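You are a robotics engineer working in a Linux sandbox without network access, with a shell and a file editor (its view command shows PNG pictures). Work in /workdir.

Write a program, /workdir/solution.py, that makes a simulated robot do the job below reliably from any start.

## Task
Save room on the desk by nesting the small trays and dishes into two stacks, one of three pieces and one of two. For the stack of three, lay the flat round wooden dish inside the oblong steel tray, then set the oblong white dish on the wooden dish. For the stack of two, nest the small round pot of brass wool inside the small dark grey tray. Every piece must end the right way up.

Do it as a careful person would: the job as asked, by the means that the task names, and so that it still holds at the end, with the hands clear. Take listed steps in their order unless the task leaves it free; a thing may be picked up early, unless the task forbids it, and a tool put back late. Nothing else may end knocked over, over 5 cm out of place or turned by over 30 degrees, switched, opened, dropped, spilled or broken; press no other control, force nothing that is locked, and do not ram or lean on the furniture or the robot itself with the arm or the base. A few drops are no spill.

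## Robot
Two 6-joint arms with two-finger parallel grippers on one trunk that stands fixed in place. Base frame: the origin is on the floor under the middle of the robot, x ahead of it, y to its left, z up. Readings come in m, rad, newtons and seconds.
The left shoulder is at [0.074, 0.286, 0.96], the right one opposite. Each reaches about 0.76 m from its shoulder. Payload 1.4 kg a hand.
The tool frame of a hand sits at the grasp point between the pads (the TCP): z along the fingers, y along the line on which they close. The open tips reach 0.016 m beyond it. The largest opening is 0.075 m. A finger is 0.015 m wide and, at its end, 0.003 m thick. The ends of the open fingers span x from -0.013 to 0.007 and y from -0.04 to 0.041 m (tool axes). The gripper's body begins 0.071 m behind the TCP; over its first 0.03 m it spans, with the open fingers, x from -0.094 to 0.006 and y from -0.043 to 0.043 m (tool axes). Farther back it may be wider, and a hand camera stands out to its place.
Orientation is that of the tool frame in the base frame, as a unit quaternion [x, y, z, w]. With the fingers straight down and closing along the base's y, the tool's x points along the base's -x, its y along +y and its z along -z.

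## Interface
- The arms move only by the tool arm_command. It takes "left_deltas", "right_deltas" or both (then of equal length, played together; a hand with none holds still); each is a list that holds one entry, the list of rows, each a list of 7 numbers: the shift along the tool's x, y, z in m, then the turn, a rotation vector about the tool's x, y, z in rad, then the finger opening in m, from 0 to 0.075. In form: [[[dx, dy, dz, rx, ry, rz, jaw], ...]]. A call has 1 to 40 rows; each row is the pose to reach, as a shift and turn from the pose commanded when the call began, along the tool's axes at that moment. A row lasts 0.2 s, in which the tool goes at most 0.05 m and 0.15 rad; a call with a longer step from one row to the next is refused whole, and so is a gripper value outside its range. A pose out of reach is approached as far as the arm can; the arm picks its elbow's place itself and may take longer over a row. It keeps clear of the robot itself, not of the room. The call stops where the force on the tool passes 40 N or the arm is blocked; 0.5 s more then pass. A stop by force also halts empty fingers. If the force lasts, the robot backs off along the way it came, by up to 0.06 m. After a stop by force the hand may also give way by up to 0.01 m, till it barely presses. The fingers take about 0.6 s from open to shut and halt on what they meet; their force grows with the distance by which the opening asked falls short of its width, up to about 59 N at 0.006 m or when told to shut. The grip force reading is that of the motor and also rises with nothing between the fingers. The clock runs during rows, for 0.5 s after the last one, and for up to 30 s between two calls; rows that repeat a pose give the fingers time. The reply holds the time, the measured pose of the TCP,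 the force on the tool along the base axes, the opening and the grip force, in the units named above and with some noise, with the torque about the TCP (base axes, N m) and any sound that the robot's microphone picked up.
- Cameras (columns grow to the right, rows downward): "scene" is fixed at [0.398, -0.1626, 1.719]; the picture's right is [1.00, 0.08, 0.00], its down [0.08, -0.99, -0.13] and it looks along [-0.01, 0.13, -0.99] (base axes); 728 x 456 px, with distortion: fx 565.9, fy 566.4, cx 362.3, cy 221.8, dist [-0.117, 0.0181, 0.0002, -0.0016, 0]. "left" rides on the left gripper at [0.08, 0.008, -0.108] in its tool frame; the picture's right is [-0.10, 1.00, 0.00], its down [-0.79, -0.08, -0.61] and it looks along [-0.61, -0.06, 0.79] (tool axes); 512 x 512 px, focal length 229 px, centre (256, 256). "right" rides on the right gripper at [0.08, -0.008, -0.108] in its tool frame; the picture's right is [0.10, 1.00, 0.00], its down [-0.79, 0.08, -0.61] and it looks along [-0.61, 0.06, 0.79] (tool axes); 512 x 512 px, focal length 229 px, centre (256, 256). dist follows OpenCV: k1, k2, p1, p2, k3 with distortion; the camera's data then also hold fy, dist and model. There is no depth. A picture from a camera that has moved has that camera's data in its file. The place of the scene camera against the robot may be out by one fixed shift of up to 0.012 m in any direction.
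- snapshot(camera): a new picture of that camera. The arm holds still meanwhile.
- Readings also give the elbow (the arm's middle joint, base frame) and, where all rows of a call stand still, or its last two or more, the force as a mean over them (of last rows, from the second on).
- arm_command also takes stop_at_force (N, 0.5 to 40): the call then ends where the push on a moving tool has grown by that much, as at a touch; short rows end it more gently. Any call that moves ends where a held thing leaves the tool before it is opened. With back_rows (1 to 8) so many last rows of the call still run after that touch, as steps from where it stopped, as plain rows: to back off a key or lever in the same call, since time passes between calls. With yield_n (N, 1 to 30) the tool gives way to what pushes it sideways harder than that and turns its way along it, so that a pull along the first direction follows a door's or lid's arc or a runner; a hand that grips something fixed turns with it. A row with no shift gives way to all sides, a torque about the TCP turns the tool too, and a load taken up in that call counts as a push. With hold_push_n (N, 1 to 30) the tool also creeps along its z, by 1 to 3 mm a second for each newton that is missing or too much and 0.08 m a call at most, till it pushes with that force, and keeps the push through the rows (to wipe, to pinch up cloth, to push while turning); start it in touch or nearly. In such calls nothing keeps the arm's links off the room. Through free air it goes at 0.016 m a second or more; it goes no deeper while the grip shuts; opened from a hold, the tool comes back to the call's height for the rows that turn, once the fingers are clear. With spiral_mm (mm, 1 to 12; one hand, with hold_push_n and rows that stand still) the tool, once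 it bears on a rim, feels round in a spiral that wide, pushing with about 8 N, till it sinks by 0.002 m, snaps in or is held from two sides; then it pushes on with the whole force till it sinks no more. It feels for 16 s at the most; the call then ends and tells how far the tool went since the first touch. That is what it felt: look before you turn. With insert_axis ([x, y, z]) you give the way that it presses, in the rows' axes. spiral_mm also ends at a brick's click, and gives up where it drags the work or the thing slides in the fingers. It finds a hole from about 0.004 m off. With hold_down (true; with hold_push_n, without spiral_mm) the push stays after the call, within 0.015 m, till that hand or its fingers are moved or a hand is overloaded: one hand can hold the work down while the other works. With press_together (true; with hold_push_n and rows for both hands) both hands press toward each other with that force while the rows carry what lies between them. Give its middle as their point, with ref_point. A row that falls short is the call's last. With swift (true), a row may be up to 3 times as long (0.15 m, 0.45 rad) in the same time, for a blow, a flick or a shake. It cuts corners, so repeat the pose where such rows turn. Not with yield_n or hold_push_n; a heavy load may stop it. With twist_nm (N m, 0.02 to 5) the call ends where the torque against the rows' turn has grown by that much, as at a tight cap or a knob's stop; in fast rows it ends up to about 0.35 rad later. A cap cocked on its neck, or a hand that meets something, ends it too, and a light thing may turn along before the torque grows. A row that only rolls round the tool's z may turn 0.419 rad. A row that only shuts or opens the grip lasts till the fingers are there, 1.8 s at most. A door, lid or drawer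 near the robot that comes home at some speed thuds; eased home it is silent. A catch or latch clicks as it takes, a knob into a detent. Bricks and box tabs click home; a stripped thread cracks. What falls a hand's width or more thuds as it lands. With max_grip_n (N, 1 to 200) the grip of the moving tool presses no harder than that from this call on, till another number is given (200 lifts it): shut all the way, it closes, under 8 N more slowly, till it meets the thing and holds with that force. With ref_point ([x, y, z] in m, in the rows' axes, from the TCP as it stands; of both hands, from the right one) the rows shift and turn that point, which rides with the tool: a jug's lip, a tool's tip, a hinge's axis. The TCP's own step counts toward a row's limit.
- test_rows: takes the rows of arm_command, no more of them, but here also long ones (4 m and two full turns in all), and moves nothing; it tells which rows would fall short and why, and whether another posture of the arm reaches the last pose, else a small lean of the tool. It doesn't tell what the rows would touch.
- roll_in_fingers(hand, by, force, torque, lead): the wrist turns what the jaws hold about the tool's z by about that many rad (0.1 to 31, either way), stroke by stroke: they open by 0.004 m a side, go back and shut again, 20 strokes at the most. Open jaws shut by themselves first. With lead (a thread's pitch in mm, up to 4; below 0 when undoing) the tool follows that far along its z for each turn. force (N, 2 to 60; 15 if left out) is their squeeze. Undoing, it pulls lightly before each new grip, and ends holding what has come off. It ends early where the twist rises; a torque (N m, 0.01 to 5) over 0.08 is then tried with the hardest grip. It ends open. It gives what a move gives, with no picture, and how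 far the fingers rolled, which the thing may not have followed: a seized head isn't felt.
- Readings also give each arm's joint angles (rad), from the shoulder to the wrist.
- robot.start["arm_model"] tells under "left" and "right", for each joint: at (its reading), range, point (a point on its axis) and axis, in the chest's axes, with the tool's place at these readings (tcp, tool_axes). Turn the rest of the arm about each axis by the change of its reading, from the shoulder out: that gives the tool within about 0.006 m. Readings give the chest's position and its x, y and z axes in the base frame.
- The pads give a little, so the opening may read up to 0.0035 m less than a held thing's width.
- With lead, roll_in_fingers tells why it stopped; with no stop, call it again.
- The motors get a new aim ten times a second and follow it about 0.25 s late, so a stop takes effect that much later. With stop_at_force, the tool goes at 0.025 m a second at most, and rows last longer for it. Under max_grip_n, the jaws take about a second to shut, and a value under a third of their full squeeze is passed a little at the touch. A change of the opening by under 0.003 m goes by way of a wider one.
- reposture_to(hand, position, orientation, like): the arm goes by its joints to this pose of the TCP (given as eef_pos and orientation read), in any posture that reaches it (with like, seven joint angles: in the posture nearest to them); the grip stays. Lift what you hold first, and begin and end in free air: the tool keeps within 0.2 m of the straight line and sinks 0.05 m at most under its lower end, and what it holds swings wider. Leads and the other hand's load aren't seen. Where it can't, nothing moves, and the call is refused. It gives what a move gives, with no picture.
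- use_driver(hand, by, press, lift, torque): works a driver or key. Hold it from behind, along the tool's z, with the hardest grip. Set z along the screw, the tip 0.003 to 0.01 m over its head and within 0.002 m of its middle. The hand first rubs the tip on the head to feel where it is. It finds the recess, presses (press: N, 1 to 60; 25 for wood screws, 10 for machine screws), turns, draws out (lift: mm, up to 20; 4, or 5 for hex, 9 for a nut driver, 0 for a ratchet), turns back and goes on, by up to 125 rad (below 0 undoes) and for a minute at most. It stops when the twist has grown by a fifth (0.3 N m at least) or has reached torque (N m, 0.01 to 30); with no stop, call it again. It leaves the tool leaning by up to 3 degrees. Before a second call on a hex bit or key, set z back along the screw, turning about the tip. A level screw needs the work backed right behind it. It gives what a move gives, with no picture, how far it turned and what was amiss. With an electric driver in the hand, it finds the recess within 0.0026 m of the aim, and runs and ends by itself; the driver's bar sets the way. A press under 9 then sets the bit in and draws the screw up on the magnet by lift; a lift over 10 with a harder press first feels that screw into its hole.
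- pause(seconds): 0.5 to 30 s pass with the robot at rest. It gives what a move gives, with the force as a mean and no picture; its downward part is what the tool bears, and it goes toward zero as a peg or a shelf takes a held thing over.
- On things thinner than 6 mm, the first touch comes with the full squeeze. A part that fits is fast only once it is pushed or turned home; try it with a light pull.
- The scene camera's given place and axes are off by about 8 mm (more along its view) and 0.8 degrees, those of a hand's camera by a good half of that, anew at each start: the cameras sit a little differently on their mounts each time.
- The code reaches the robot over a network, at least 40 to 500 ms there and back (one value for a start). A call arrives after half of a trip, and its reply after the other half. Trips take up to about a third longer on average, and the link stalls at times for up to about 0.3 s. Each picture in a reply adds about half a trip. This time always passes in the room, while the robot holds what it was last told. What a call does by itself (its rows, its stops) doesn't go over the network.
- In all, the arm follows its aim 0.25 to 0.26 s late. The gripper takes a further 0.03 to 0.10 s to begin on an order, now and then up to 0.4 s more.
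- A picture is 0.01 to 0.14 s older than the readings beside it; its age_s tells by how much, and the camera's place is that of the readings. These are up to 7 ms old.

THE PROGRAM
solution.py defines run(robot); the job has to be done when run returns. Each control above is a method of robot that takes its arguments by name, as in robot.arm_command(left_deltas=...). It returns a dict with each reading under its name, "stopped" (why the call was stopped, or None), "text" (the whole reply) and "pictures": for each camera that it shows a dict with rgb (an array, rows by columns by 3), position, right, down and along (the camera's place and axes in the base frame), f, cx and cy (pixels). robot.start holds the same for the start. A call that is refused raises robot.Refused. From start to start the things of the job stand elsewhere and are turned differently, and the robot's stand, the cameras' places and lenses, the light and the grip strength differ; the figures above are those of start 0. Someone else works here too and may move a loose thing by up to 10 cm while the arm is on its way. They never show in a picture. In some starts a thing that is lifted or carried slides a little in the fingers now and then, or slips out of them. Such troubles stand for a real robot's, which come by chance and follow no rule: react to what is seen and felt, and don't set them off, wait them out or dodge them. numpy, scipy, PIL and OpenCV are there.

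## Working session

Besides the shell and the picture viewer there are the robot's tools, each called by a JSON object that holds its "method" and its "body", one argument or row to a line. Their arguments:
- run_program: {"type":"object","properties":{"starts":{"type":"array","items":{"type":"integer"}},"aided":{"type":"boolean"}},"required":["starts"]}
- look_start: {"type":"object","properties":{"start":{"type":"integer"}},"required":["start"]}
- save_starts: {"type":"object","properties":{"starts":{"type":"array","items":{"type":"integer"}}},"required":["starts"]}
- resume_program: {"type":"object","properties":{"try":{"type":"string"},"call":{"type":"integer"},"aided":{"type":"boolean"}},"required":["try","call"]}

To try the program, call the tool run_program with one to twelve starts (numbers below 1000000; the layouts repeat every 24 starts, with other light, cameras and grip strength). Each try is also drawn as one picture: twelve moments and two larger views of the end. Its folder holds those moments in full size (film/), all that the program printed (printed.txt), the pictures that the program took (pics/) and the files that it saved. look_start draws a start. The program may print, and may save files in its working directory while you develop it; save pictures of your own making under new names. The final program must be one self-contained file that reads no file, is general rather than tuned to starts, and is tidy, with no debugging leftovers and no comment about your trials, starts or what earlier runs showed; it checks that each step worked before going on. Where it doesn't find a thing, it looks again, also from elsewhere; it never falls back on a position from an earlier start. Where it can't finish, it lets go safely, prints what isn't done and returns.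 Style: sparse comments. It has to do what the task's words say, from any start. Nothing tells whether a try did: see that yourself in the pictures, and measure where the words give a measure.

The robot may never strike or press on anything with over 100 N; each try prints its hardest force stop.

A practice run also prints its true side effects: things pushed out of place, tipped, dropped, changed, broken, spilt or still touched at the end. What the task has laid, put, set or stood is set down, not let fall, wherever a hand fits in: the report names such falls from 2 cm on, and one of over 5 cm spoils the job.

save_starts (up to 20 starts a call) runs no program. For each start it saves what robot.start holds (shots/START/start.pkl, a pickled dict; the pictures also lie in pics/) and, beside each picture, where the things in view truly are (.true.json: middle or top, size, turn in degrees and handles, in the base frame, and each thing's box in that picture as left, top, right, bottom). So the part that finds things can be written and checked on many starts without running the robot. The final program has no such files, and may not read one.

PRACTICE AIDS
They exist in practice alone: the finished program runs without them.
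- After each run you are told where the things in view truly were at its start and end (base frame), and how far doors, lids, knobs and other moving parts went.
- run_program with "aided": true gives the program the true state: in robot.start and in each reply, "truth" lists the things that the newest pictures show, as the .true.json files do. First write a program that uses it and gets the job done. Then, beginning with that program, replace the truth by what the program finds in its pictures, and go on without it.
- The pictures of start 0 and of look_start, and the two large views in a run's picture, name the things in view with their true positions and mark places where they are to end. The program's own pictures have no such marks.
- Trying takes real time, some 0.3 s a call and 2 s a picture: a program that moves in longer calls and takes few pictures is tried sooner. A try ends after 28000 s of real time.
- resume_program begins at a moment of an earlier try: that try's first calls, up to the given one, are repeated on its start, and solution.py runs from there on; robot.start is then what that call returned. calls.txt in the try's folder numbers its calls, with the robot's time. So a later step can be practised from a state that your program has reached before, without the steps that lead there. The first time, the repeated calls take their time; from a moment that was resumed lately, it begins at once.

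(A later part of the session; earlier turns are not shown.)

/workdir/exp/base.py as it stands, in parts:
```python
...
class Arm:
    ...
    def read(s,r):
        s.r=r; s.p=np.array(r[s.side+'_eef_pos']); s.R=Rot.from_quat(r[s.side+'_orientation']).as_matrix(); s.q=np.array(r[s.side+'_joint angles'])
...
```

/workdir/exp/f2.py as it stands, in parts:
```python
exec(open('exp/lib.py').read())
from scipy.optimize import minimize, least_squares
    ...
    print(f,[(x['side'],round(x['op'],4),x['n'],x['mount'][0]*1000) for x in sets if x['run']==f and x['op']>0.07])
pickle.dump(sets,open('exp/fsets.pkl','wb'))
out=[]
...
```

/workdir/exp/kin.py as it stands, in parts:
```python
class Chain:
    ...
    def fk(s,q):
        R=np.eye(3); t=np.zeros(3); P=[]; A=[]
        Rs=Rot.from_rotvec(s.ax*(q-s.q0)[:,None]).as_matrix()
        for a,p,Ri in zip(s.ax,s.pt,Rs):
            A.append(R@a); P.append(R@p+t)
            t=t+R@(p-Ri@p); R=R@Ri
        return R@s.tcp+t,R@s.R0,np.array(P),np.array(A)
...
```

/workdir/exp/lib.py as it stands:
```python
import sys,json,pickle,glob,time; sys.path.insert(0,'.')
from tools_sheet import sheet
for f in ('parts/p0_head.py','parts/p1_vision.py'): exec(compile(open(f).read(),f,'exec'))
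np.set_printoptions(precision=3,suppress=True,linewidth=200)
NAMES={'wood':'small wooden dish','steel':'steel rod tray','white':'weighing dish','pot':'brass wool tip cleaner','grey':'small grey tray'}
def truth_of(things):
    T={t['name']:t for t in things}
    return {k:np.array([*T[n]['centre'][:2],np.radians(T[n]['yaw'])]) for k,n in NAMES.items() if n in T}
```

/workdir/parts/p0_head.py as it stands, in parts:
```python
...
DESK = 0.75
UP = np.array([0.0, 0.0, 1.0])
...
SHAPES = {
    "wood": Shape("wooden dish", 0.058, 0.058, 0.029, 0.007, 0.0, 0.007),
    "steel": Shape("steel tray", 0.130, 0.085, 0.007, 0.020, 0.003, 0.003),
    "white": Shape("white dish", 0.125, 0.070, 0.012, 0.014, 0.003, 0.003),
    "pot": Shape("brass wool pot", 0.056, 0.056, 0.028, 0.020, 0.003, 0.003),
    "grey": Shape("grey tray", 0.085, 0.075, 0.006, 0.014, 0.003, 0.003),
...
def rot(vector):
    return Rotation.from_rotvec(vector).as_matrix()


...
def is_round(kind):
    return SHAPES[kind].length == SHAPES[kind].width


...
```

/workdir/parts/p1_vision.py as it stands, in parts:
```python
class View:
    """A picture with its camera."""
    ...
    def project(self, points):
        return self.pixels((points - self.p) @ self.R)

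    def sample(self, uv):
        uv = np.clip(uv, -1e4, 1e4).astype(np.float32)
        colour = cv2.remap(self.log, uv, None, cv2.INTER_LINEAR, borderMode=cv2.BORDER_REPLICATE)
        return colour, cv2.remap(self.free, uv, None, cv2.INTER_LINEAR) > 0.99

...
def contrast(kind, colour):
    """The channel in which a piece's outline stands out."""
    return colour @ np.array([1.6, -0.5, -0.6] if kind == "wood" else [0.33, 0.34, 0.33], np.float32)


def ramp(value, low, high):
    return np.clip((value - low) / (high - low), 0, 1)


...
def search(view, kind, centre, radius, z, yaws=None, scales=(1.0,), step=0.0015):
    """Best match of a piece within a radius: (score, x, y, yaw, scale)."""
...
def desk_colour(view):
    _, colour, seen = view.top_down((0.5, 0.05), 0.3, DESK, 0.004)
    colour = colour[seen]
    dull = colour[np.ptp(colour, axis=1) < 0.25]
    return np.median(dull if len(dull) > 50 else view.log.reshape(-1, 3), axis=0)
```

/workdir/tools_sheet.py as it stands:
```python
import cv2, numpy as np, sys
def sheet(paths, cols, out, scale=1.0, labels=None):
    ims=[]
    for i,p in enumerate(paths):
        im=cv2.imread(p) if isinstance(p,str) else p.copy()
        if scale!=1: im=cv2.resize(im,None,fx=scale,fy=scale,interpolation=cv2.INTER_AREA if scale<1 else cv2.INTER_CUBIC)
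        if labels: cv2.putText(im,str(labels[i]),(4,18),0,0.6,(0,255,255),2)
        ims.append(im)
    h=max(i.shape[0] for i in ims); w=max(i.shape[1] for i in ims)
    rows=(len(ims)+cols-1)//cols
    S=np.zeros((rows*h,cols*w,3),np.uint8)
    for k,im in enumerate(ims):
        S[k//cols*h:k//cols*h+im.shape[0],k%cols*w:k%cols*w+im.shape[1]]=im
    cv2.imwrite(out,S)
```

View /workdir/viz/a.jpg

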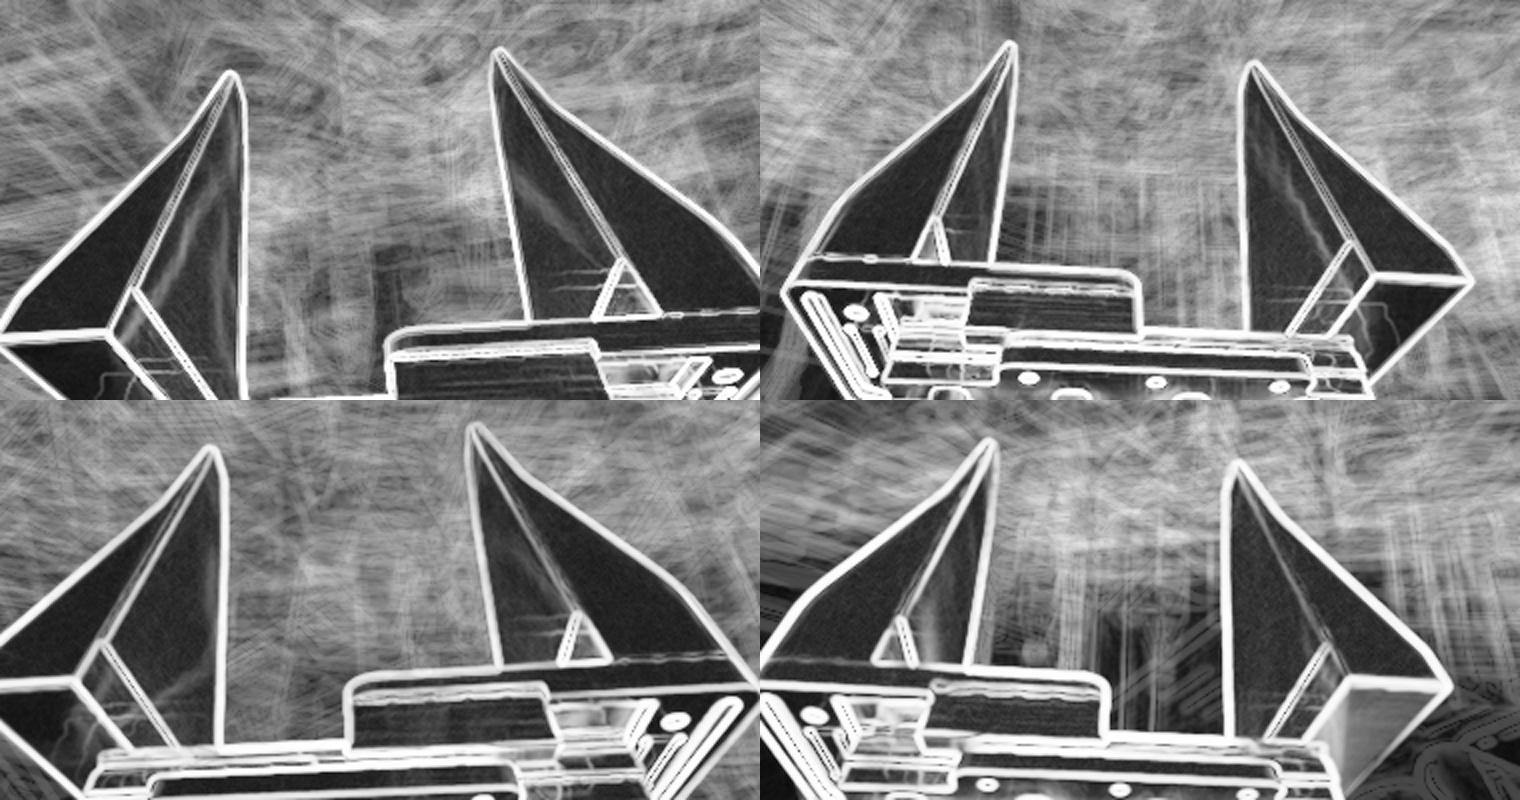

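```bash
cd /workdir && cat > exp/f3.py <<'E'
exec(open('exp/lib.py').read())
from scipy.optimize import minimize, least_squares
from scipy.ndimage import map_coordinates
sets=pickle.load(open('exp/fsets.pkl','rb'))
keys=sorted({(x['run'].split('start')[1],x['side']) for x in sets})
def segs(m):
    tA,tB,zB,tC,xD,xE,xF,g=m
    A=[0.006,tA,0.016];B=[0.006,tB,zB];C=[0.006,tC,-0.04];D=[xD,0,0.016];E=[xE,0,-0.010];F=[xF,0,-0.025]
    return [(A,B,8),(B,C,16),(D,E,14),(E,F,6),([0.006,0,0.016],D,2)],g
def pts(m,op):
    S,g=segs(m); P=[];Q=[]
    for sg in(1,-1):
        for a,b,n in S:
            a=np.array(a);b=np.array(b); t=(np.arange(n)+0.7)[:,None]/(n+0.4)
            p=a+(b-a)*t; q=p+(b-a)*0.01
            for z,l in((p,P),(q,Q)): z=z.copy(); z[:,1]=sg*(z[:,1]+op/2+g); l.append(z)
    return np.concatenate(P),np.concatenate(Q)
def proj(P,x,c):
    p,R=x['mount']; X=(P-p-c[:3])@(rot(c[3:])@R); return X[:,:2]/X[:,2:]*229+255.5
def resp(x,uv,n):
    t=[map_coordinates(x['T'][...,k],[uv[...,1],uv[...,0]],order=1) for k in range(3)]
    return t[0]*n[...,0]**2+2*t[1]*n[...,0]*n[...,1]+t[2]*n[...,1]**2
def normals(m,x,c):
    P,Q=pts(m,x['op']); uv=proj(P,x,c); d=proj(Q,x,c)-uv; d/=np.linalg.norm(d,axis=1,keepdims=True); return uv,np.c_[-d[:,1],d[:,0]]
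m=np.array([0.0025,0.0065,0.0,0.021,-0.004,-0.026,-0.042,0.0])
C={}
for k in keys:
    xs=[x for x in sets if (x['run'].split('start')[1],x['side'])==k and x['op']>0.07]; x=max(xs,key=lambda x:x['n'])
    g=np.arange(-0.008,0.0081,0.001); best=(-1,)
    for a in g:
        for b in g:
            for c in g:
                cc=np.array([a,b,c,0,0,0]); best=max(best,(resp(x,*normals(m,x,cc)).mean(),a,b,c))
    C[k]=np.r_[best[1:],0,0,0]
for reach in(4,3,2,1.5,1.5):
    obs=[]
    for x in sets:
        k=(x['run'].split('start')[1],x['side']); uv,n=normals(m,x,C[k]); t=np.arange(-reach-1,reach+1.01,0.25)
        r=resp(x,uv[:,None]+n[:,None]*t[None,:,None],n[:,None]); r=r/(1.02-r)
        w=r**3*np.exp(-0.5*(t/reach)**2); tt=(w*t).sum(1)/w.sum(1)
        obs.append((x,k,uv+n*tt[:,None],n,np.minimum(r.max(1),1)*min(1,x['n']/4)**0.5))
    def res(v):
        mm=v[:8]; cs=v[8:].reshape(-1,6); out=[(cs[:,:3]/0.003).ravel(),(cs[:,3:]/0.005).ravel()]
        for x,k,tg,n,w in obs: out.append(w*((proj(pts(mm,x['op'])[0],x,cs[keys.index(k)])-tg)*n).sum(1)/0.7)
        return np.concatenate(out)
    r=least_squares(res,np.r_[m,np.concatenate([C[k] for k in keys])],loss='soft_l1',x_scale=0.001,max_nfev=8)
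    m=r.x[:8]; C=dict(zip(keys,r.x[8:].reshape(-1,6))); print(m*1000,np.sqrt(np.mean(r.fun**2))*0.7)
for k in keys: print(k,C[k][:3]*1000,np.degrees(C[k][3:]))
print(np.mean([C[k] for k in keys],0)*1000)
pickle.dump((m,C),open('exp/fmodel.pkl','wb'))
out=[]
for x in [x for x in sets if x['n']>10][:2]+[x for x in sets if x['op']<0.03][-2:]:
    im=(200*np.sqrt(x['T'][...,0]+x['T'][...,2])).astype('uint8')[200:340,140:390]; im=cv2.cvtColor(cv2.resize(im,None,fx=3,fy=3,interpolation=cv2.INTER_CUBIC),cv2.COLOR_GRAY2BGR)
    uv,_=normals(m,x,C[(x['run'].split('start')[1],x['side'])])
    for u in (uv-[140,200]+0.5)*3-0.5: cv2.circle(im,np.round(u).astype(int),1,(0,0,255),-1)
    out.append(im)
sheet(out,2,'viz/a.jpg')
E
python3 exp/f3.py
```

```text
[  2.6     6.776  -7.133  19.939  -8.155 -27.227 -34.164   0.263] 0.5399010508131803
[  1.621   6.662 -11.956  18.437  -7.887 -27.12  -36.199   0.431] 0.3086150840842283
[  1.61    6.706 -12.24   18.366  -7.454 -26.961 -35.76    0.42 ] 0.28264086906804814
[  1.597   6.701 -12.308  18.333  -7.35  -26.953 -35.721   0.426] 0.27023912529556965
[  1.597   6.7   -12.321  18.327  -7.322 -26.948 -35.706   0.425] 0.26983040103601974
('0/log.pkl', 'left') [-5.636 -1.248  1.355] [-0.014  0.34   0.293]
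('0/log.pkl', 'right') [  1.051  -2.414 -11.808] [-0.008 -0.028  0.558]
('1/log.pkl', 'left') [-4.208 -5.242  7.499] [-0.098 -0.058  0.103]
('1/log.pkl', 'right') [-0.5   -6.672 -4.656] [-0.117 -0.03   0.062]
('16/log.pkl', 'left') [-11.786   2.097   1.778] [-0.132  0.025  0.011]
('16/log.pkl', 'right') [-2.481 -0.752 -1.992] [ 0.104  0.131 -0.025]
('2/log.pkl', 'left') [-0.245  2.627 -2.438] [-0.019 -0.033  0.022]
('2/log.pkl', 'right') [ 3.525 -2.082 -7.184] [-0.086  0.008  0.071]
('22/log.pkl', 'left') [-7.7    5.909  1.115] [ 0.108 -0.283 -0.006]
('22/log.pkl', 'right') [ 6.319 -2.031 -3.387] [ 0.225  0.117 -0.097]
('4/log.pkl', 'left') [-1.179 -1.631 -4.43 ] [-0.17  -0.084  0.039]
('4/log.pkl', 'right') [ 1.449  5.347 -4.353] [ 0.61   0.101 -0.515]
('6/log.pkl', 'left') [-1.491  2.267  2.143] [ 0.994 -0.142 -0.269]
('6/log.pkl', 'right') [  6.619   2.902 -11.444] [-0.064  0.011 -0.083]
[-1.162 -0.066 -2.7    1.662  0.094  0.203]
```

View /workdir/viz/a.jpg

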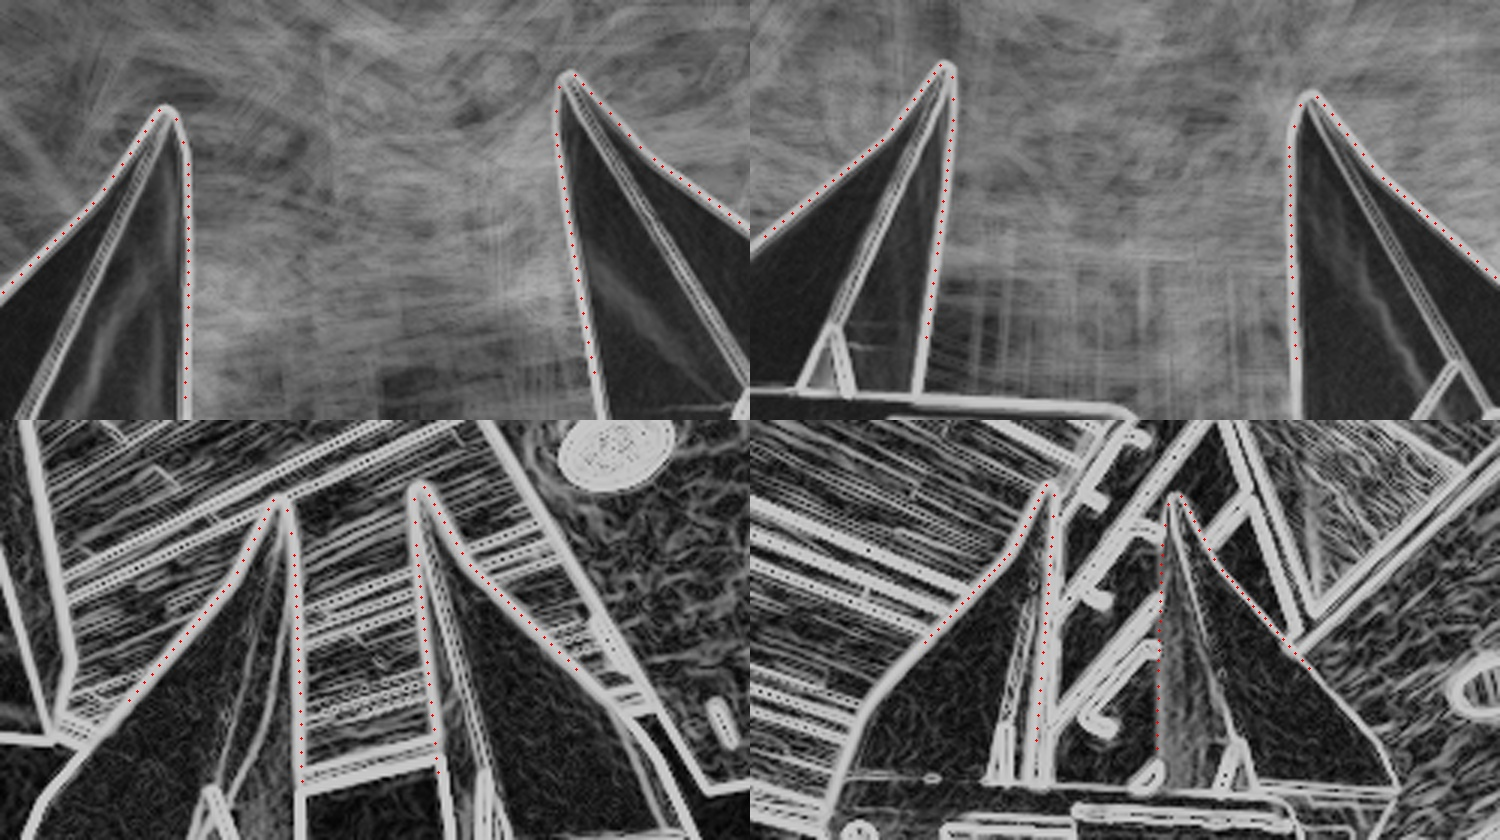

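```bash
cd /workdir && cat > parts/p2_track.py <<'E'


class Body:
    """A piece at a pose; p is the middle of its underside."""

    def __init__(self, kind, p, R):
        self.kind, self.shape, self.p, self.R = kind, SHAPES[kind], np.array(p, float), R

    def moved(self, twist):
        return Body(self.kind, self.p + twist[:3], rot(twist[3:]) @ self.R)

    def outline(self, eye=None):
        """Points of the visible outline and their outward normals."""
        s = self.shape
        a, b = s.length / 2 - s.corner, s.width / 2 - s.corner
        points, normals = [], []
        for quarter, (half, other) in enumerate([(a, b), (b, a)] * 2):
            turn = rot(UP * quarter * np.pi / 2)
            count = int(round(2 * other / 0.004))
            side = [(half, other * ((2 * i + 1) / count - 1), 0.0) for i in range(count)]
            count = max(2, int(round(s.corner * np.pi / 2 / 0.003)))
            side += [(half, other, (i + 0.5) / count * np.pi / 2) for i in range(count)]
            x, y, angle = np.array(side).T
            normal = np.c_[np.cos(angle), np.sin(angle), 0 * angle]
            points.append((np.c_[x, y, 0 * x + s.height] + s.corner * normal) @ turn.T)
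            normals.append(normal @ turn.T)
        points, normals = np.concatenate(points), np.concatenate(normals)
        if eye is not None and not s.wall:
            points[(((eye - self.p) @ self.R - points) * normals).sum(1) > 0, 2] = 0
        return points @ self.R.T + self.p, normals @ self.R.T

    def hull(self):
        top = self.outline()[0]
        return np.r_[top, top - self.R[:, 2] * self.shape.height]


def image_normals(view, body, points, normals):
    uv = view.project(points)
    along = view.project(points + 1e-3 * np.cross(body.R[:, 2], normals)) - uv
    along /= np.linalg.norm(along, axis=1, keepdims=True) + 1e-9
    across = np.c_[along[:, 1], -along[:, 0]]
    width = ((uv - view.project(points - normals * 1e-3)) * across).sum(1) * 1e3
    return uv, along, across * np.where(width < 0, -1, 1)[:, None], np.abs(width)


def find_edges(view, body, reach):
    """For each outline point: the point, where its edge is seen, the direction across it, its strength."""
    points, normals = body.outline(view.p)
    uv, along, across, scale = image_normals(view, body, points, normals)
    shifts = np.arange(-reach - 0.5, reach + 0.51, 0.5)
    seen = np.ones(len(uv), bool)

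    def strip(offset):
        line = uv[:, None] + across[:, None] * (shifts + np.reshape(offset, (-1, 1)))[..., None]
        total = 0
        for side in (-1.5, 0, 1.5):
            colour, free = view.sample(line + side * along[:, None])
            seen[:] &= free.all(1)
            total = total + contrast(body.kind, colour) / 3
        return total

    def step(offset):
        rise = strip(offset - 1) - strip(offset + 1)
        return rise / (np.abs(rise) + 0.25)

    response = step(0.0)
    if body.shape.wall:
        width = scale * body.shape.wall
        spare = np.maximum(0, 0.8 - width) / 2
        share = 0.7 if body.kind == "white" else 0.5
        response = share * step(spare) - (1 - share) * step(-width - spare)
    rows = np.arange(len(uv))
    i = 1 + np.argmax((response * np.exp(-0.3 * (shifts / reach) ** 2))[:, 1:-1], axis=1)
    low, peak, high = response[rows, i - 1], response[rows, i], response[rows, i + 1]
    shift = shifts[i] + 0.5 * np.clip((high - low) / np.maximum(2 * (2 * peak - low - high), 1e-6), -1, 1)
    strength = np.where(peak >= np.maximum(low, high), ramp(peak, 0.04, 0.25), 0)
    return points[seen], (uv + across * shift[:, None])[seen], across[seen], strength[seen]


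def fit(view, bodies, prior, guesses=None, hidden=None):
    """Fit twists of the camera and of each body to the picture.

    Returns the twists, their covariance and, for each body, the share of its outline that is in view
    and the share of that which lies on an edge.
    """
    p0, R0, free = view.p, view.R, view.free
    twist = np.zeros(len(prior))
    stiffness = np.linalg.inv(prior)
    for reach in ([0] * 3 if guesses else []) + [5, 4, 3, 2.5, 2, 2]:
        view.p, view.R = p0 + twist[:3], rot(twist[3:6]) @ R0
        now = [body.moved(twist[6 + 6 * i:12 + 6 * i]) for i, body in enumerate(bodies)]
        terms, quality = [], []
        for i, body in enumerate(now):
            if reach:
                view.free = free * (hidden or {}).get(body.kind, 1)
                points, target, across, strength = find_edges(view, body, reach)
            elif guesses[i] is not None:
                points = np.repeat(body.outline()[0], 2, axis=0)
                target, across = np.repeat(guesses[i], 2, axis=0), np.tile(np.eye(2), (len(points) // 2, 1))
                strength = np.full(len(points), 0.1)
            else:
                continue
            uv = view.project(points)
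            slope = np.stack([((view.project(points + 1e-5 * e) - uv) * across).sum(1) for e in np.eye(3)], 1) * 1e5
            rows = np.zeros((len(points), len(prior)))
            rows[:, :6] = -np.c_[slope, np.cross(points - view.p, slope)]
            rows[:, 6 + 6 * i:12 + 6 * i] = np.c_[slope, np.cross(points - body.p, slope)]
            miss = ((target - uv) * across).sum(1)
            terms.append((rows, miss, strength))
            good = strength * (np.abs(miss) < 1.2)
            quality.append((len(points) / len(body.outline()[0]), good.mean() if len(points) else 0.0))
        rows, miss, strength = map(np.concatenate, zip(*terms))
        change = np.zeros(len(prior))
        for _ in range(4):
            weight = strength / (1 + ((miss - rows @ change) / (0.35 * reach or 1e3)) ** 2) ** 2 / EDGE_NOISE ** 2
            information = stiffness + rows.T @ (rows * weight[:, None])
            change = np.linalg.solve(information, rows.T @ (weight * miss) - stiffness @ twist)
        twist += change
    view.p, view.R, view.free = p0, R0, free
    return twist, np.linalg.inv(information), quality


EDGE_NOISE = 1.5


def hull_mask(view, points, grow):
    """A picture-sized mask that is 0 where these points' hull hides what lies behind."""
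    mask = np.ones(view.log.shape[:2], np.float32)
    hull = cv2.convexHull(np.clip(view.project(points), -4000, 4000).round().astype(np.int32))
    cv2.fillConvexPoly(mask, hull, 0)
    cv2.polylines(mask, [hull], True, 0, 2 * grow + 1)
    return mask


FINGER_HULLS = (
    np.array([[0.006, 0, 0.016], [-0.007, 0, 0.016], [0.006, 0.002, 0.016], [0.006, 0.007, -0.012],
              [0.006, 0, -0.06], [-0.06, 0, -0.05]]),
    np.array([[0.006, 0.007, -0.012], [0.006, 0.023, -0.046], [0.006, 0.027, -0.06], [0.006, 0, -0.06],
              [-0.03, 0, -0.012]]))
PALM = np.array([[x, y, z] for x in (0.008, -0.09) for y in (-0.062, 0.062) for z in (-0.056, -0.1)])


def mask_gripper(view, p, R, opening, grow=2):
    view.free = hull_mask(view, PALM @ R.T + p, grow)
    for sign in (1, -1):
        for part in FINGER_HULLS:
            view.free *= hull_mask(view, ((part + [0, opening / 2, 0]) * [1, sign, 1]) @ R.T + p, grow)
E
sed -i "s/'parts\/p1_vision.py')/'parts\/p1_vision.py','parts\/p2_track.py')/" exp/lib.py
cat >> exp/lib.py <<'E'
def overlay(view,bodies,rgb,scale=1):
    im=(255*(rgb[...,::-1]/255.)**0.7).astype('uint8').copy()
    im[view.free<0.5]=im[view.free<0.5]*0.6+np.array([60,0,0])
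    im=cv2.resize(im,None,fx=scale,fy=scale,interpolation=cv2.INTER_CUBIC)
    for b in bodies:
        for u in (view.project(b.outline(view.p)[0])+0.5)*scale-0.5:
            if np.abs(u).max()<3000: cv2.circle(im,np.round(u).astype(int),0 if scale==1 else 1,(0,0,255),-1)
    return im
E
cat > exp/k1.py <<'E'
exec(open('exp/lib.py').read())
from scipy.linalg import block_diag
m,C=pickle.load(open('exp/fmodel.pkl','rb'))
data=[]; ims=[]
for f in sorted(glob.glob('runs/004_*/log.pkl')):
    D=pickle.load(open(f,'rb')); L=D['log']; T=truth_of(D['start']['truth']); st=D['start']
    for i,e in enumerate(L):
        if e['kind']=='move': last=e; continue
        T.update(truth_of(e['r']['truth']))
        s=e['cam']
        if s=='scene' or e['tag']=='park': continue
        pic=e['r']['pictures'][s]; v=View(pic); r=last['r']
        v0=View(st['pictures'][s]); p0=np.array(st[s+'_eef_pos']); R0=Rotation.from_quat(st[s+'_orientation']).as_matrix()
        mp,mR=(v0.p-p0)@R0,R0.T@v0.R
        R=v.R@mR.T; p=v.p-R@mp
        c=C[(f.split('start')[1],s)]; mp,mR=mp+c[:3],rot(c[3:])@mR
        v.p,v.R=p+R@mp,R@mR
        mask_gripper(v,p,R,r[s+'_opening']); v.desk=desk_colour(v)
        bodies=[];guesses=[];sc=[]
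        for k,t in T.items():
            b=Body(k,[t[0],t[1],DESK],rot(UP*t[2])); P=b.outline()[0]
            if v.sample(v.project(P)[None])[1].mean()<0.6 or np.linalg.norm(b.p-v.p)>0.4 or ((P-v.p)@v.R[:,2]).min()<0.03 or (v.p-b.p)[2]<0.35*np.linalg.norm(b.p-v.p): continue
            g=search(v,k,t[:2],0.035,DESK,t[2]+np.radians([-6,-3,0,3,6]),(0.88,0.92,0.96,1,1.04,1.08,1.12))
            if g[0]<0.25: continue
            yaw=t[2] if is_round(k) else g[3]
            Q=Body(k,[0,0,0],rot(UP*yaw)).outline()[0]*[g[4],g[4],1]+[g[1],g[2],DESK]
            bodies.append(b); guesses.append(v.project(Q)); sc.append(g[0])
        if not bodies: continue
        prior=block_diag(np.diag([0.02]*3+[0.08]*3),*[np.diag([0.0004,0.0004,1e-5,1e-5,1e-5,0.005])]*len(bodies))**2
        tw,cov,q=fit(v,bodies,prior,guesses)
        v.p,v.R=v.p+tw[:3],rot(tw[3:6])@v.R
        Rt=v.R@mR.T; pt=v.p-Rt@mp
        data.append(dict(run=f,side=s,tag=e['tag'],q=np.array(r[s+'_joint angles']),p=p,R=R,pt=pt,Rt=Rt,camp=v.p,tw=tw[:6],cov=cov[:6,:6],model=st['arm_model'][s],cp=last['cp'],cR=last['cR'],kinds=[b.kind for b in bodies],quality=q))
        if 'start4' in f or 'start1/' in f: print(f[5:16],s,e['tag'],((pt-p)*1000).round(1),np.degrees(tw[3:6]).round(1),'sd',np.degrees(np.sqrt(np.diag(cov))[3:6]).round(1),' '.join(f'{b.kind}:{a:.2f},{x[1]:.2f}' for b,a,x in zip(bodies,sc,q)),flush=True)
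        ims.append(overlay(v,[b.moved(tw[6+6*i:12+6*i]) for i,b in enumerate(bodies)],pic['rgb'])[:380])
pickle.dump(data,open('exp/kdata.pkl','wb'))
sheet(ims[1:60:5],3,'viz/a.jpg')
E
time python3 exp/k1.py
```

```text
004_start1/ right pot [-0.9 -3.1 -1. ] [ 0.2  1.  -2.4] sd [0.2 0.2 0.1] steel:0.45,0.94 white:0.63,0.89 pot:0.65,0.83 grey:0.64,0.91
004_start1/ right pot [-0.4 -4.1 -0.6] [ 0.3  1.  -2.4] sd [0.1 0.1 0.1] steel:0.40,0.91 white:0.45,0.91 pot:0.54,0.56 grey:0.52,0.81
004_start1/ right pot [ 1.5 -0.9 -4.6] [ 3.7  1.1 -3.4] sd [0.3 0.5 0.4] white:0.28,0.70 pot:0.44,0.48
004_start1/ right pot [-1.4 -3.  -1.1] [ 0.2  1.  -2.2] sd [0.2 0.2 0.1] steel:0.44,0.95 white:0.61,0.91 pot:0.68,0.67 grey:0.66,0.90
004_start1/ right wood [0.3 0.8 2.1] [ 0.3  0.6 -2.8] sd [0.9 1.1 0.4] wood:0.83,0.75 grey:0.39,0.96
004_start1/ right wood [-3.9  0.9  1.1] [ 0.3 -1.4  0.1] sd [2.6 2.5 4.3] wood:0.84,0.75
004_start1/ right wood [-3.7  0.5  1. ] [ 0.1 -2.2  0.1] sd [2.  1.9 4.3] wood:0.81,0.88
004_start1/ right wood [0.6 0.5 1.1] [ 0.5  0.8 -2.7] sd [0.9 1.1 0.4] wood:0.82,0.73 grey:0.27,0.90
004_start1/ right grey [ 2.2 -2.3 -1.6] [ 0.6  1.6 -2.5] sd [1.1 0.6 0.6] grey:0.54,0.93
004_start1/ right grey [ 1.5 -2.3 -3. ] [ 0.8  0.7 -2.5] sd [1.  0.5 0.6] grey:0.40,0.84
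004_start1/ right grey [ 2.2 -2.2 -2.4] [ 0.6  1.1 -2.6] sd [0.9 0.5 0.5] grey:0.36,0.80
004_start1/ right grey [ 1.4 -1.6 -2.4] [ 0.5  1.5 -2.4] sd [1.1 0.6 0.6] grey:0.48,0.85
004_start1/ right steel [-6.  -6.6 -2.3] [ 1.  -0.8 -2.8] sd [0.9 0.6 0.4] steel:0.53,0.84
004_start1/ right steel [ 1.6 -1.8 -4.3] [-0.2  1.5 -2.3] sd [0.6 0.5 0.4] steel:0.55,0.84
004_start1/ right steel [-1.  -2.9 -3. ] [ 0.1  0.9 -2.5] sd [0.6 0.5 0.4] steel:0.46,0.86
004_start1/ right steel [-1.2 -3.7 -2.7] [ 0.4  0.5 -2.6] sd [1.  1.  0.4] steel:0.59,0.93
004_start1/ left white [-0.5 -6.  -1.6] [ 0.9 -4.6 -1.5] sd [0.4 1.  0.2] white:0.79,0.92 pot:0.35,1.00
004_start1/ left white [ 1.  -6.9 -0.9] [ 1.7 -4.  -1.9] sd [1.4 1.1 0.5] white:0.75,0.86
004_start1/ left white [ 1.2 -5.8 -0.4] [ 1.7 -4.1 -1.9] sd [1.1 0.7 0.5] white:0.61,0.82
004_start1/ left white [-0.1 -6.1 -1.8] [ 0.9 -4.4 -1.6] sd [0.4 1.  0.3] white:0.76,0.87 pot:0.41,0.97
004_start1/ left white [ 0.5 -7.3 -1.5] [ 1.4 -4.  -2.1] sd [1.7 1.3 0.5] white:0.77,0.94
004_start1/ left white [ 0.6 -6.4 -0.7] [ 1.4 -4.  -2.1] sd [1.3 0.9 0.4] white:0.74,0.96
004_start1/ left white [ 3.7  0.8 15. ] [-4.2 -2.3 -2.3] sd [1.7 1.2 0.6] white:0.61,0.70
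004_start1/ left white [ 0.5 -7.9 -1.5] [ 1.4 -4.  -2.2] sd [1.7 1.3 0.5] white:0.73,0.93
004_start1/ left steel [ 0.6 -4.7  1.6] [ 1.  -3.1 -1.7] sd [0.2 0.5 0.2] steel:0.54,0.87 grey:0.52,0.98
004_start1/ left steel [ 1.  -4.3  1.9] [ 1.1 -3.3 -1.7] sd [0.2 0.4 0.2] steel:0.62,0.88 grey:0.42,0.93
004_start1/ left steel [-1.2 -4.6  3.9] [ 1.5 -3.  -1.2] sd [0.1 0.3 0.2] steel:0.50,0.72 grey:0.32,0.97
004_start1/ left steel [-0.9 -4.8  2.5] [ 1.5 -3.2 -1.3] sd [0.2 0.5 0.2] steel:0.52,0.79 grey:0.50,0.94
004_start1/ left steel [ 1.1 -6.6  3.4] [ 1.7 -3.1 -0.9] sd [0.3 0.6 0.2] steel:0.69,0.75 grey:0.34,0.97
004_start1/ left steel [ 1.6 -6.2  4.3] [ 2.2 -2.8 -1. ] sd [0.4 0.6 0.4] steel:0.63,0.87
004_start1/ left steel [ 0.9 -5.5  4.6] [ 2.  -3.1 -1.1] sd [0.3 0.5 0.5] steel:0.53,0.84
004_start1/ left steel [ 0.8 -6.5  3.3] [ 1.8 -3.4 -0.9] sd [0.3 0.6 0.2] steel:0.65,0.76 grey:0.34,0.99
004_start4/ right pot [ 0.5 -2.4  0.1] [-1.5 -0.8  3. ] sd [0.2 0.3 0.2] wood:0.78,0.47 steel:0.46,0.97 pot:0.72,0.75 grey:0.49,0.89
004_start4/ right pot [-0.1 -1.8  0.1] [-1.5 -1.   3.1] sd [0.2 0.2 0.2] wood:0.76,0.47 steel:0.33,0.89 pot:0.73,0.85 grey:0.32,0.96
004_start4/ right pot [ 0.5 -1.6 -0.4] [-2.  -0.9  3. ] sd [0.7 0.5 0.4] wood:0.73,0.50 pot:0.60,0.87
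004_start4/ right pot [ 0.7 -2.6  0.1] [-1.5 -0.8  3. ] sd [0.2 0.3 0.2] wood:0.78,0.48 steel:0.41,0.93 pot:0.73,0.80 grey:0.44,0.90
004_start4/ right wood [-8.5 -2.7  1.9] [-1.3 -2.5 -0. ] sd [1.4 1.4 4. ] wood:0.72,0.88
004_start4/ right wood [-7.3 -1.7  0.9] [-1.5 -2.3  0.1] sd [1.1 1.1 4. ] wood:0.79,0.90
004_start4/ right wood [-7.  -1.7  1.8] [-1.6 -2.1  0.1] sd [0.9 0.9 4. ] wood:0.81,0.83
004_start4/ right wood [-8.2 -3.2  2.2] [-1.3 -2.4 -0. ] sd [1.4 1.4 4. ] wood:0.74,0.90
004_start4/ right grey [-1.5 -0.7 -1.8] [-1.8 -0.8  2.7] sd [0.5 0.7 0.3] wood:0.83,0.55 grey:0.73,0.90
004_start4/ right grey [-0.4 -1.7 -2.2] [-1.9 -0.5  2.6] sd [0.4 0.5 0.3] wood:0.81,0.35 grey:0.64,0.93
004_start4/ right grey [-0.6 -1.2 -1.3] [-1.9 -0.4  2.7] sd [0.3 0.4 0.3] wood:0.78,0.40 grey:0.59,0.90
004_start4/ right grey [-1.  -1.  -1.9] [-1.8 -0.7  2.6] sd [0.5 0.7 0.3] wood:0.83,0.52 grey:0.72,0.90
004_start4/ right steel [ 1.  -0.4 -2.6] [-2.1 -1.3  2.3] sd [0.5 0.7 0.5] steel:0.58,0.85
004_start4/ right steel [ 1.2 -0.6 -2.1] [-2.  -1.2  2.4] sd [0.4 0.6 0.5] steel:0.55,0.83
004_start4/ right steel [ 0.3 -0.4 -2.4] [-2.1 -1.4  2.7] sd [0.3 0.4 0.5] steel:0.46,0.89
004_start4/ right steel [ 0.1  0.9 -3.1] [-2.1 -1.1  2.6] sd [0.4 0.6 0.5] steel:0.53,0.87
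004_start4/ left white [ 1.8  1.  -1.4] [ 1.6 -1.5 -1.8] sd [1.  1.3 0.3] white:0.81,0.81 pot:0.43,1.00
004_start4/ left white [-7.5  6.4 16.7] [ 1.7 -1.  -2.5] sd [1.2 1.5 0.7] white:0.76,0.83
004_start4/ left white [-1.8  7.6 21.6] [-2.  -2.5 -2.6] sd [0.9 1.8 0.5] white:0.67,0.69
004_start4/ left white [ 3.9  0.6 -3.1] [ 2.  -0.9 -2.1] sd [1.1 1.5 0.5] white:0.79,0.88
004_start4/ left white [ 3.6  2.7 -1.3] [ 1.1 -1.1 -2. ] sd [0.7 0.5 0.2] steel:0.60,0.89 white:0.77,0.80
004_start4/ left white [ 6.1  7.3 22.7] [ 2.9  2.9 -3.3] sd [0.9 0.6 0.3] steel:0.51,0.36 white:0.74,0.55
004_start4/ left white [-0.7  9.9 15.6] [ 0.9 -1.  -2.4] sd [0.8 1.4 0.5] white:0.69,0.71
004_start4/ left white [ 3.7  1.7 -1. ] [ 1.1 -1.1 -2.2] sd [0.6 0.5 0.2] steel:0.59,0.83 white:0.77,0.79
004_start4/ left steel [ 1.6 -2.1 -2. ] [ 2.1 -1.4 -1.6] sd [0.3 0.3 0.2] steel:0.59,0.81 pot:0.61,0.96 grey:0.38,0.96
004_start4/ left steel [ 3.6  1.4 -2.4] [ 1.4 -0.5 -2.4] sd [0.7 0.4 0.5] steel:0.49,0.77
004_start4/ left steel [16.8 21.  16.8] [ 1.6 -1.1 -2. ] sd [0.8 0.7 0.6] steel:0.45,0.59
004_start4/ left steel [ 2.8  0.5 -2.2] [ 2.1 -1.5 -1.3] sd [0.3 0.3 0.2] steel:0.55,0.85 pot:0.63,0.97 grey:0.44,0.97
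004_start4/ left steel [ 1.3  0.  -2.7] [ 2.4 -1.1 -1.3] sd [0.2 0.3 0.2] steel:0.46,0.81 pot:0.59,0.81 grey:0.45,0.99
004_start4/ left steel [ 1.1  0.8 -2. ] [ 2.3 -1.4 -0.9] sd [0.2 0.2 0.2] steel:0.44,0.88 pot:0.51,0.67 grey:0.37,0.97
004_start4/ left steel [ 1.9 -0.6 -2.5] [ 2.3 -1.2 -1.5] sd [0.2 0.2 0.2] steel:0.49,0.78 pot:0.40,0.79
004_start4/ left steel [ 1.5  0.2 -2.5] [ 2.4 -1.1 -1.2] sd [0.2 0.3 0.2] steel:0.45,0.77 pot:0.64,0.82 grey:0.44,0.96
real	0m58.730s
user	0m58.239s
sys	0m0.576s
```

View /workdir/viz/a.jpg

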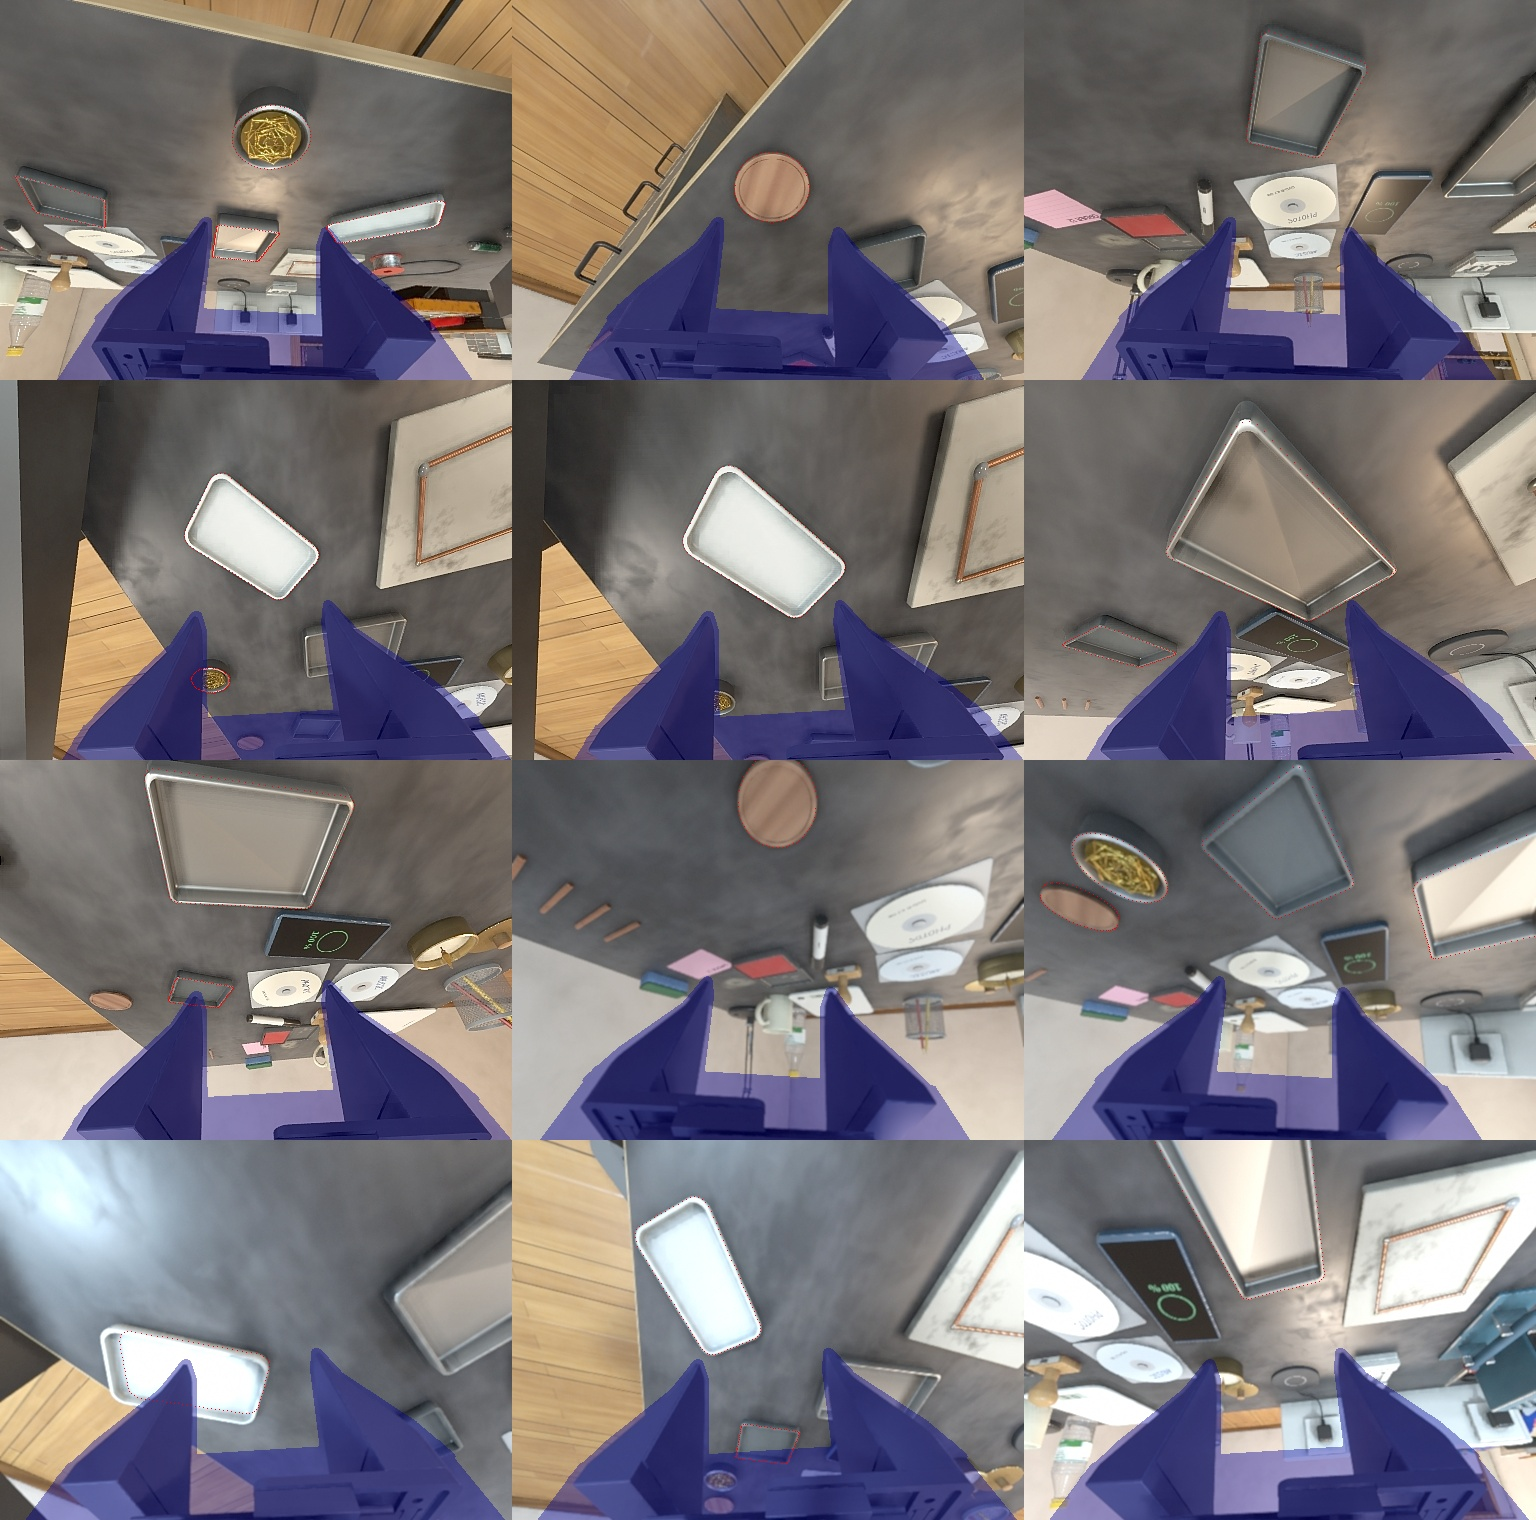

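```bash
cd /workdir && cat > exp/k2.py <<'E'
exec(open('exp/lib.py').read()); Rot=Rotation; exec(open('exp/kin.py').read())
data=pickle.load(open('exp/kdata.pkl','rb'))
def H(d,model):
    c=Chain(d['model'],np.array([0,0,0.96])); q=d['q'][c.k]; tp,tR,P,A=c.fk(q); cp=d['camp']
    J=np.r_[np.cross(A,cp-P).T,A.T]
    def sk(v): return np.array([[0,-v[2],v[1]],[v[2],0,-v[0]],[-v[1],v[0],0]])
    tool_r=np.r_[-sk(cp-d['p'])@d['R'],d['R']]; tool_p=np.r_[d['R'],np.zeros((3,3))]
    base_r=np.r_[-sk(cp-d['p']),np.eye(3)]; base_p=np.r_[np.eye(3),np.zeros((3,3))]
    parts={'J':(J,0.04),'tr':(tool_r,0.04),'tp':(tool_p,0.004),'br':(base_r,0.04),'bp':(base_p,0.005)}
    return np.concatenate([parts[m][0] for m in model],1),np.concatenate([[parts[m][1]]*parts[m][0].shape[1] for m in model])
for model in (['J'],['J','tp'],['tr','tp'],['br','bp'],['tr','bp'],['tr','bp','tp'],['J','tr','tp'],['J','tr','tp','bp']):
    allr=[];chis=[]
    for run in sorted({d['run'] for d in data}):
        for side in('left','right'):
            ds=[d for d in data if d['run']==run and d['side']==side and np.linalg.norm(d['pt']-d['p'])<0.013 and min(q[1] for q in d['quality'])>0.3]
            w=np.ones(len(ds))
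            for it in range(6):
                A=0;b=0
                for d,wi in zip(ds,w):
                    h,s=H(d,model); W=wi*np.linalg.inv(d['cov']+np.diag([0.0004]*3+[0.002]*3)**2); A=A+h.T@W@h; b=b+h.T@W@d['tw']
                x=np.linalg.solve(A+np.diag(1/s**2),b); chi=[]
                for d in ds:
                    r=d['tw']-H(d,model)[0]@x; chi.append(r@np.linalg.inv(d['cov']+np.diag([0.0004]*3+[0.002]*3)**2)@r)
                chi=np.array(chi); w=1/(1+chi/15)
            chis+=list(chi)
            if model in(['J','tp'],['J','tr','tp']): print('   ',run[5:16],side,len(ds),'chi',np.median(chi).round(1),np.degrees(x[:-3]).round(1),(x[-3:]*1000).round(1))
    print(model,'median chi',np.median(chis).round(2),np.percentile(chis,80).round(1))
E
python3 exp/k2.py
```

```text
['J'] median chi 8.25 21.6
    004_start1/ left 15 chi 9.9 [ 1.2 -0.6  1.8 -3.   1.9 -1. ] [-3.3 -0.1 -4.9]
    004_start1/ right 16 chi 12.6 [-0.3  0.5 -0.1 -0.3  0.2  2.3] [ 1.5  0.1 -2.6]
    004_start16 left 15 chi 4.9 [-0.4  0.1 -0.4  1.1 -0.   0.9] [1.3 0.1 2.9]
    004_start16 right 12 chi 3.5 [ 0.1 -0.   0.8 -1.8  0.  -0.4] [ 1.  -0.3 -6. ]
    004_start2/ left 16 chi 6.5 [-0.3 -0.2  0.8 -0.7 -0.9  0.5] [-0.8 -1.2  0.3]
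    004_start2/ right 9 chi 9.6 [-0.2  0.3 -0.  -3.  -1.   1.3] [ 8.1  3.5 -9.2]
    004_start22 left 14 chi 4.3 [ 0.3 -0.1 -0.  -0.2  0.9 -0.1] [ 0.4 -2.5  0.1]
    004_start22 right 15 chi 4.9 [-0.6  1.2 -1.4  2.7 -0.6 -0.9] [-3.6 -1.   0.8]
    004_start4/ left 11 chi 4.3 [ 0.5  0.2  0.3 -0.3  1.9 -1.6] [-1.3  0.3 -0.7]
    004_start4/ right 16 chi 3.8 [ 0.3  0.4  0.1 -0.6  0.4 -3.2] [ 0.1 -0.2 -2.9]
    004_start6/ left 13 chi 12.3 [ 0.  -1.3  3.1 -4.3 -0.8  0.9] [ 3.1 -0.  -5.3]
    004_start6/ right 2 chi 90.0 [ 0.6  0.2  0.7 -0.   2.  -0.8] [ 3.8 -3.3 -2.7]
['J', 'tp'] median chi 6.85 15.7
['tr', 'tp'] median chi 11.72 36.6
['br', 'bp'] median chi 9.52 31.5
['tr', 'bp'] median chi 11.29 35.2
['tr', 'bp', 'tp'] median chi 7.78 25.7
    004_start1/ left 15 chi 7.8 [ 1.  -0.8  1.8 -2.9  1.  -0.7 -1.2 -0.1  0.5] [-2.2  0.5 -3.4]
    004_start1/ right 16 chi 6.2 [-0.   0.3  0.5 -2.   0.2  1.5 -0.   1.6  1.1] [ 5.3 -1.1 -4.6]
    004_start16 left 15 chi 4.8 [-0.3 -0.1  0.1  0.6  0.3  0.7  0.6  0.5 -0.4] [0.9 0.8 3.1]
    004_start16 right 12 chi 4.2 [ 0.1  0.3  0.3 -1.2  0.  -0.2 -0.1 -0.6 -0.2] [ 0.1 -0.2 -6.4]
    004_start2/ left 16 chi 5.6 [ 0.  -0.4  1.  -0.9 -0.2  0.5  0.5  0.4 -0.2] [-1.2 -0.6  0.5]
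    004_start2/ right 9 chi 14.1 [ 0.8  0.5 -0.6  0.3  1.5  0.8 -1.  -3.9  1. ] [-1.1 -0.3 -8. ]
    004_start22 left 14 chi 4.1 [ 0.3 -0.1 -0.1 -0.1  1.   0.1  0.1 -0.1  0.3] [ 0.4 -2.5  0.4]
    004_start22 right 15 chi 6.2 [-0.7  1.2 -1.3  2.6 -0.7 -0.5  0.1  0.1 -0.5] [-3.3 -1.3  0.6]
    004_start4/ left 11 chi 3.1 [ 0.6 -0.   0.6 -0.8  2.1 -0.7  0.4  0.3  0.7] [-0.4  0.7 -0.8]
    004_start4/ right 16 chi 4.0 [ 0.3  0.5 -0.  -0.2  0.8 -1.7 -0.4 -0.3 -1.4] [-0.4 -0.7 -2.6]
    004_start6/ left 13 chi 10.2 [ 0.1 -1.2  2.6 -3.1 -1.4  0.2 -0.6 -1.2 -0.9] [ 0.7  1.3 -3.5]
    004_start6/ right 2 chi 72.9 [ 0.9  0.1  0.9 -0.6  2.6 -0.9 -0.3  0.9  0.2] [ 4.9 -4.2 -3.1]
['J', 'tr', 'tp'] median chi 5.54 14.2
['J', 'tr', 'tp', 'bp'] median chi 3.91 8.5
```

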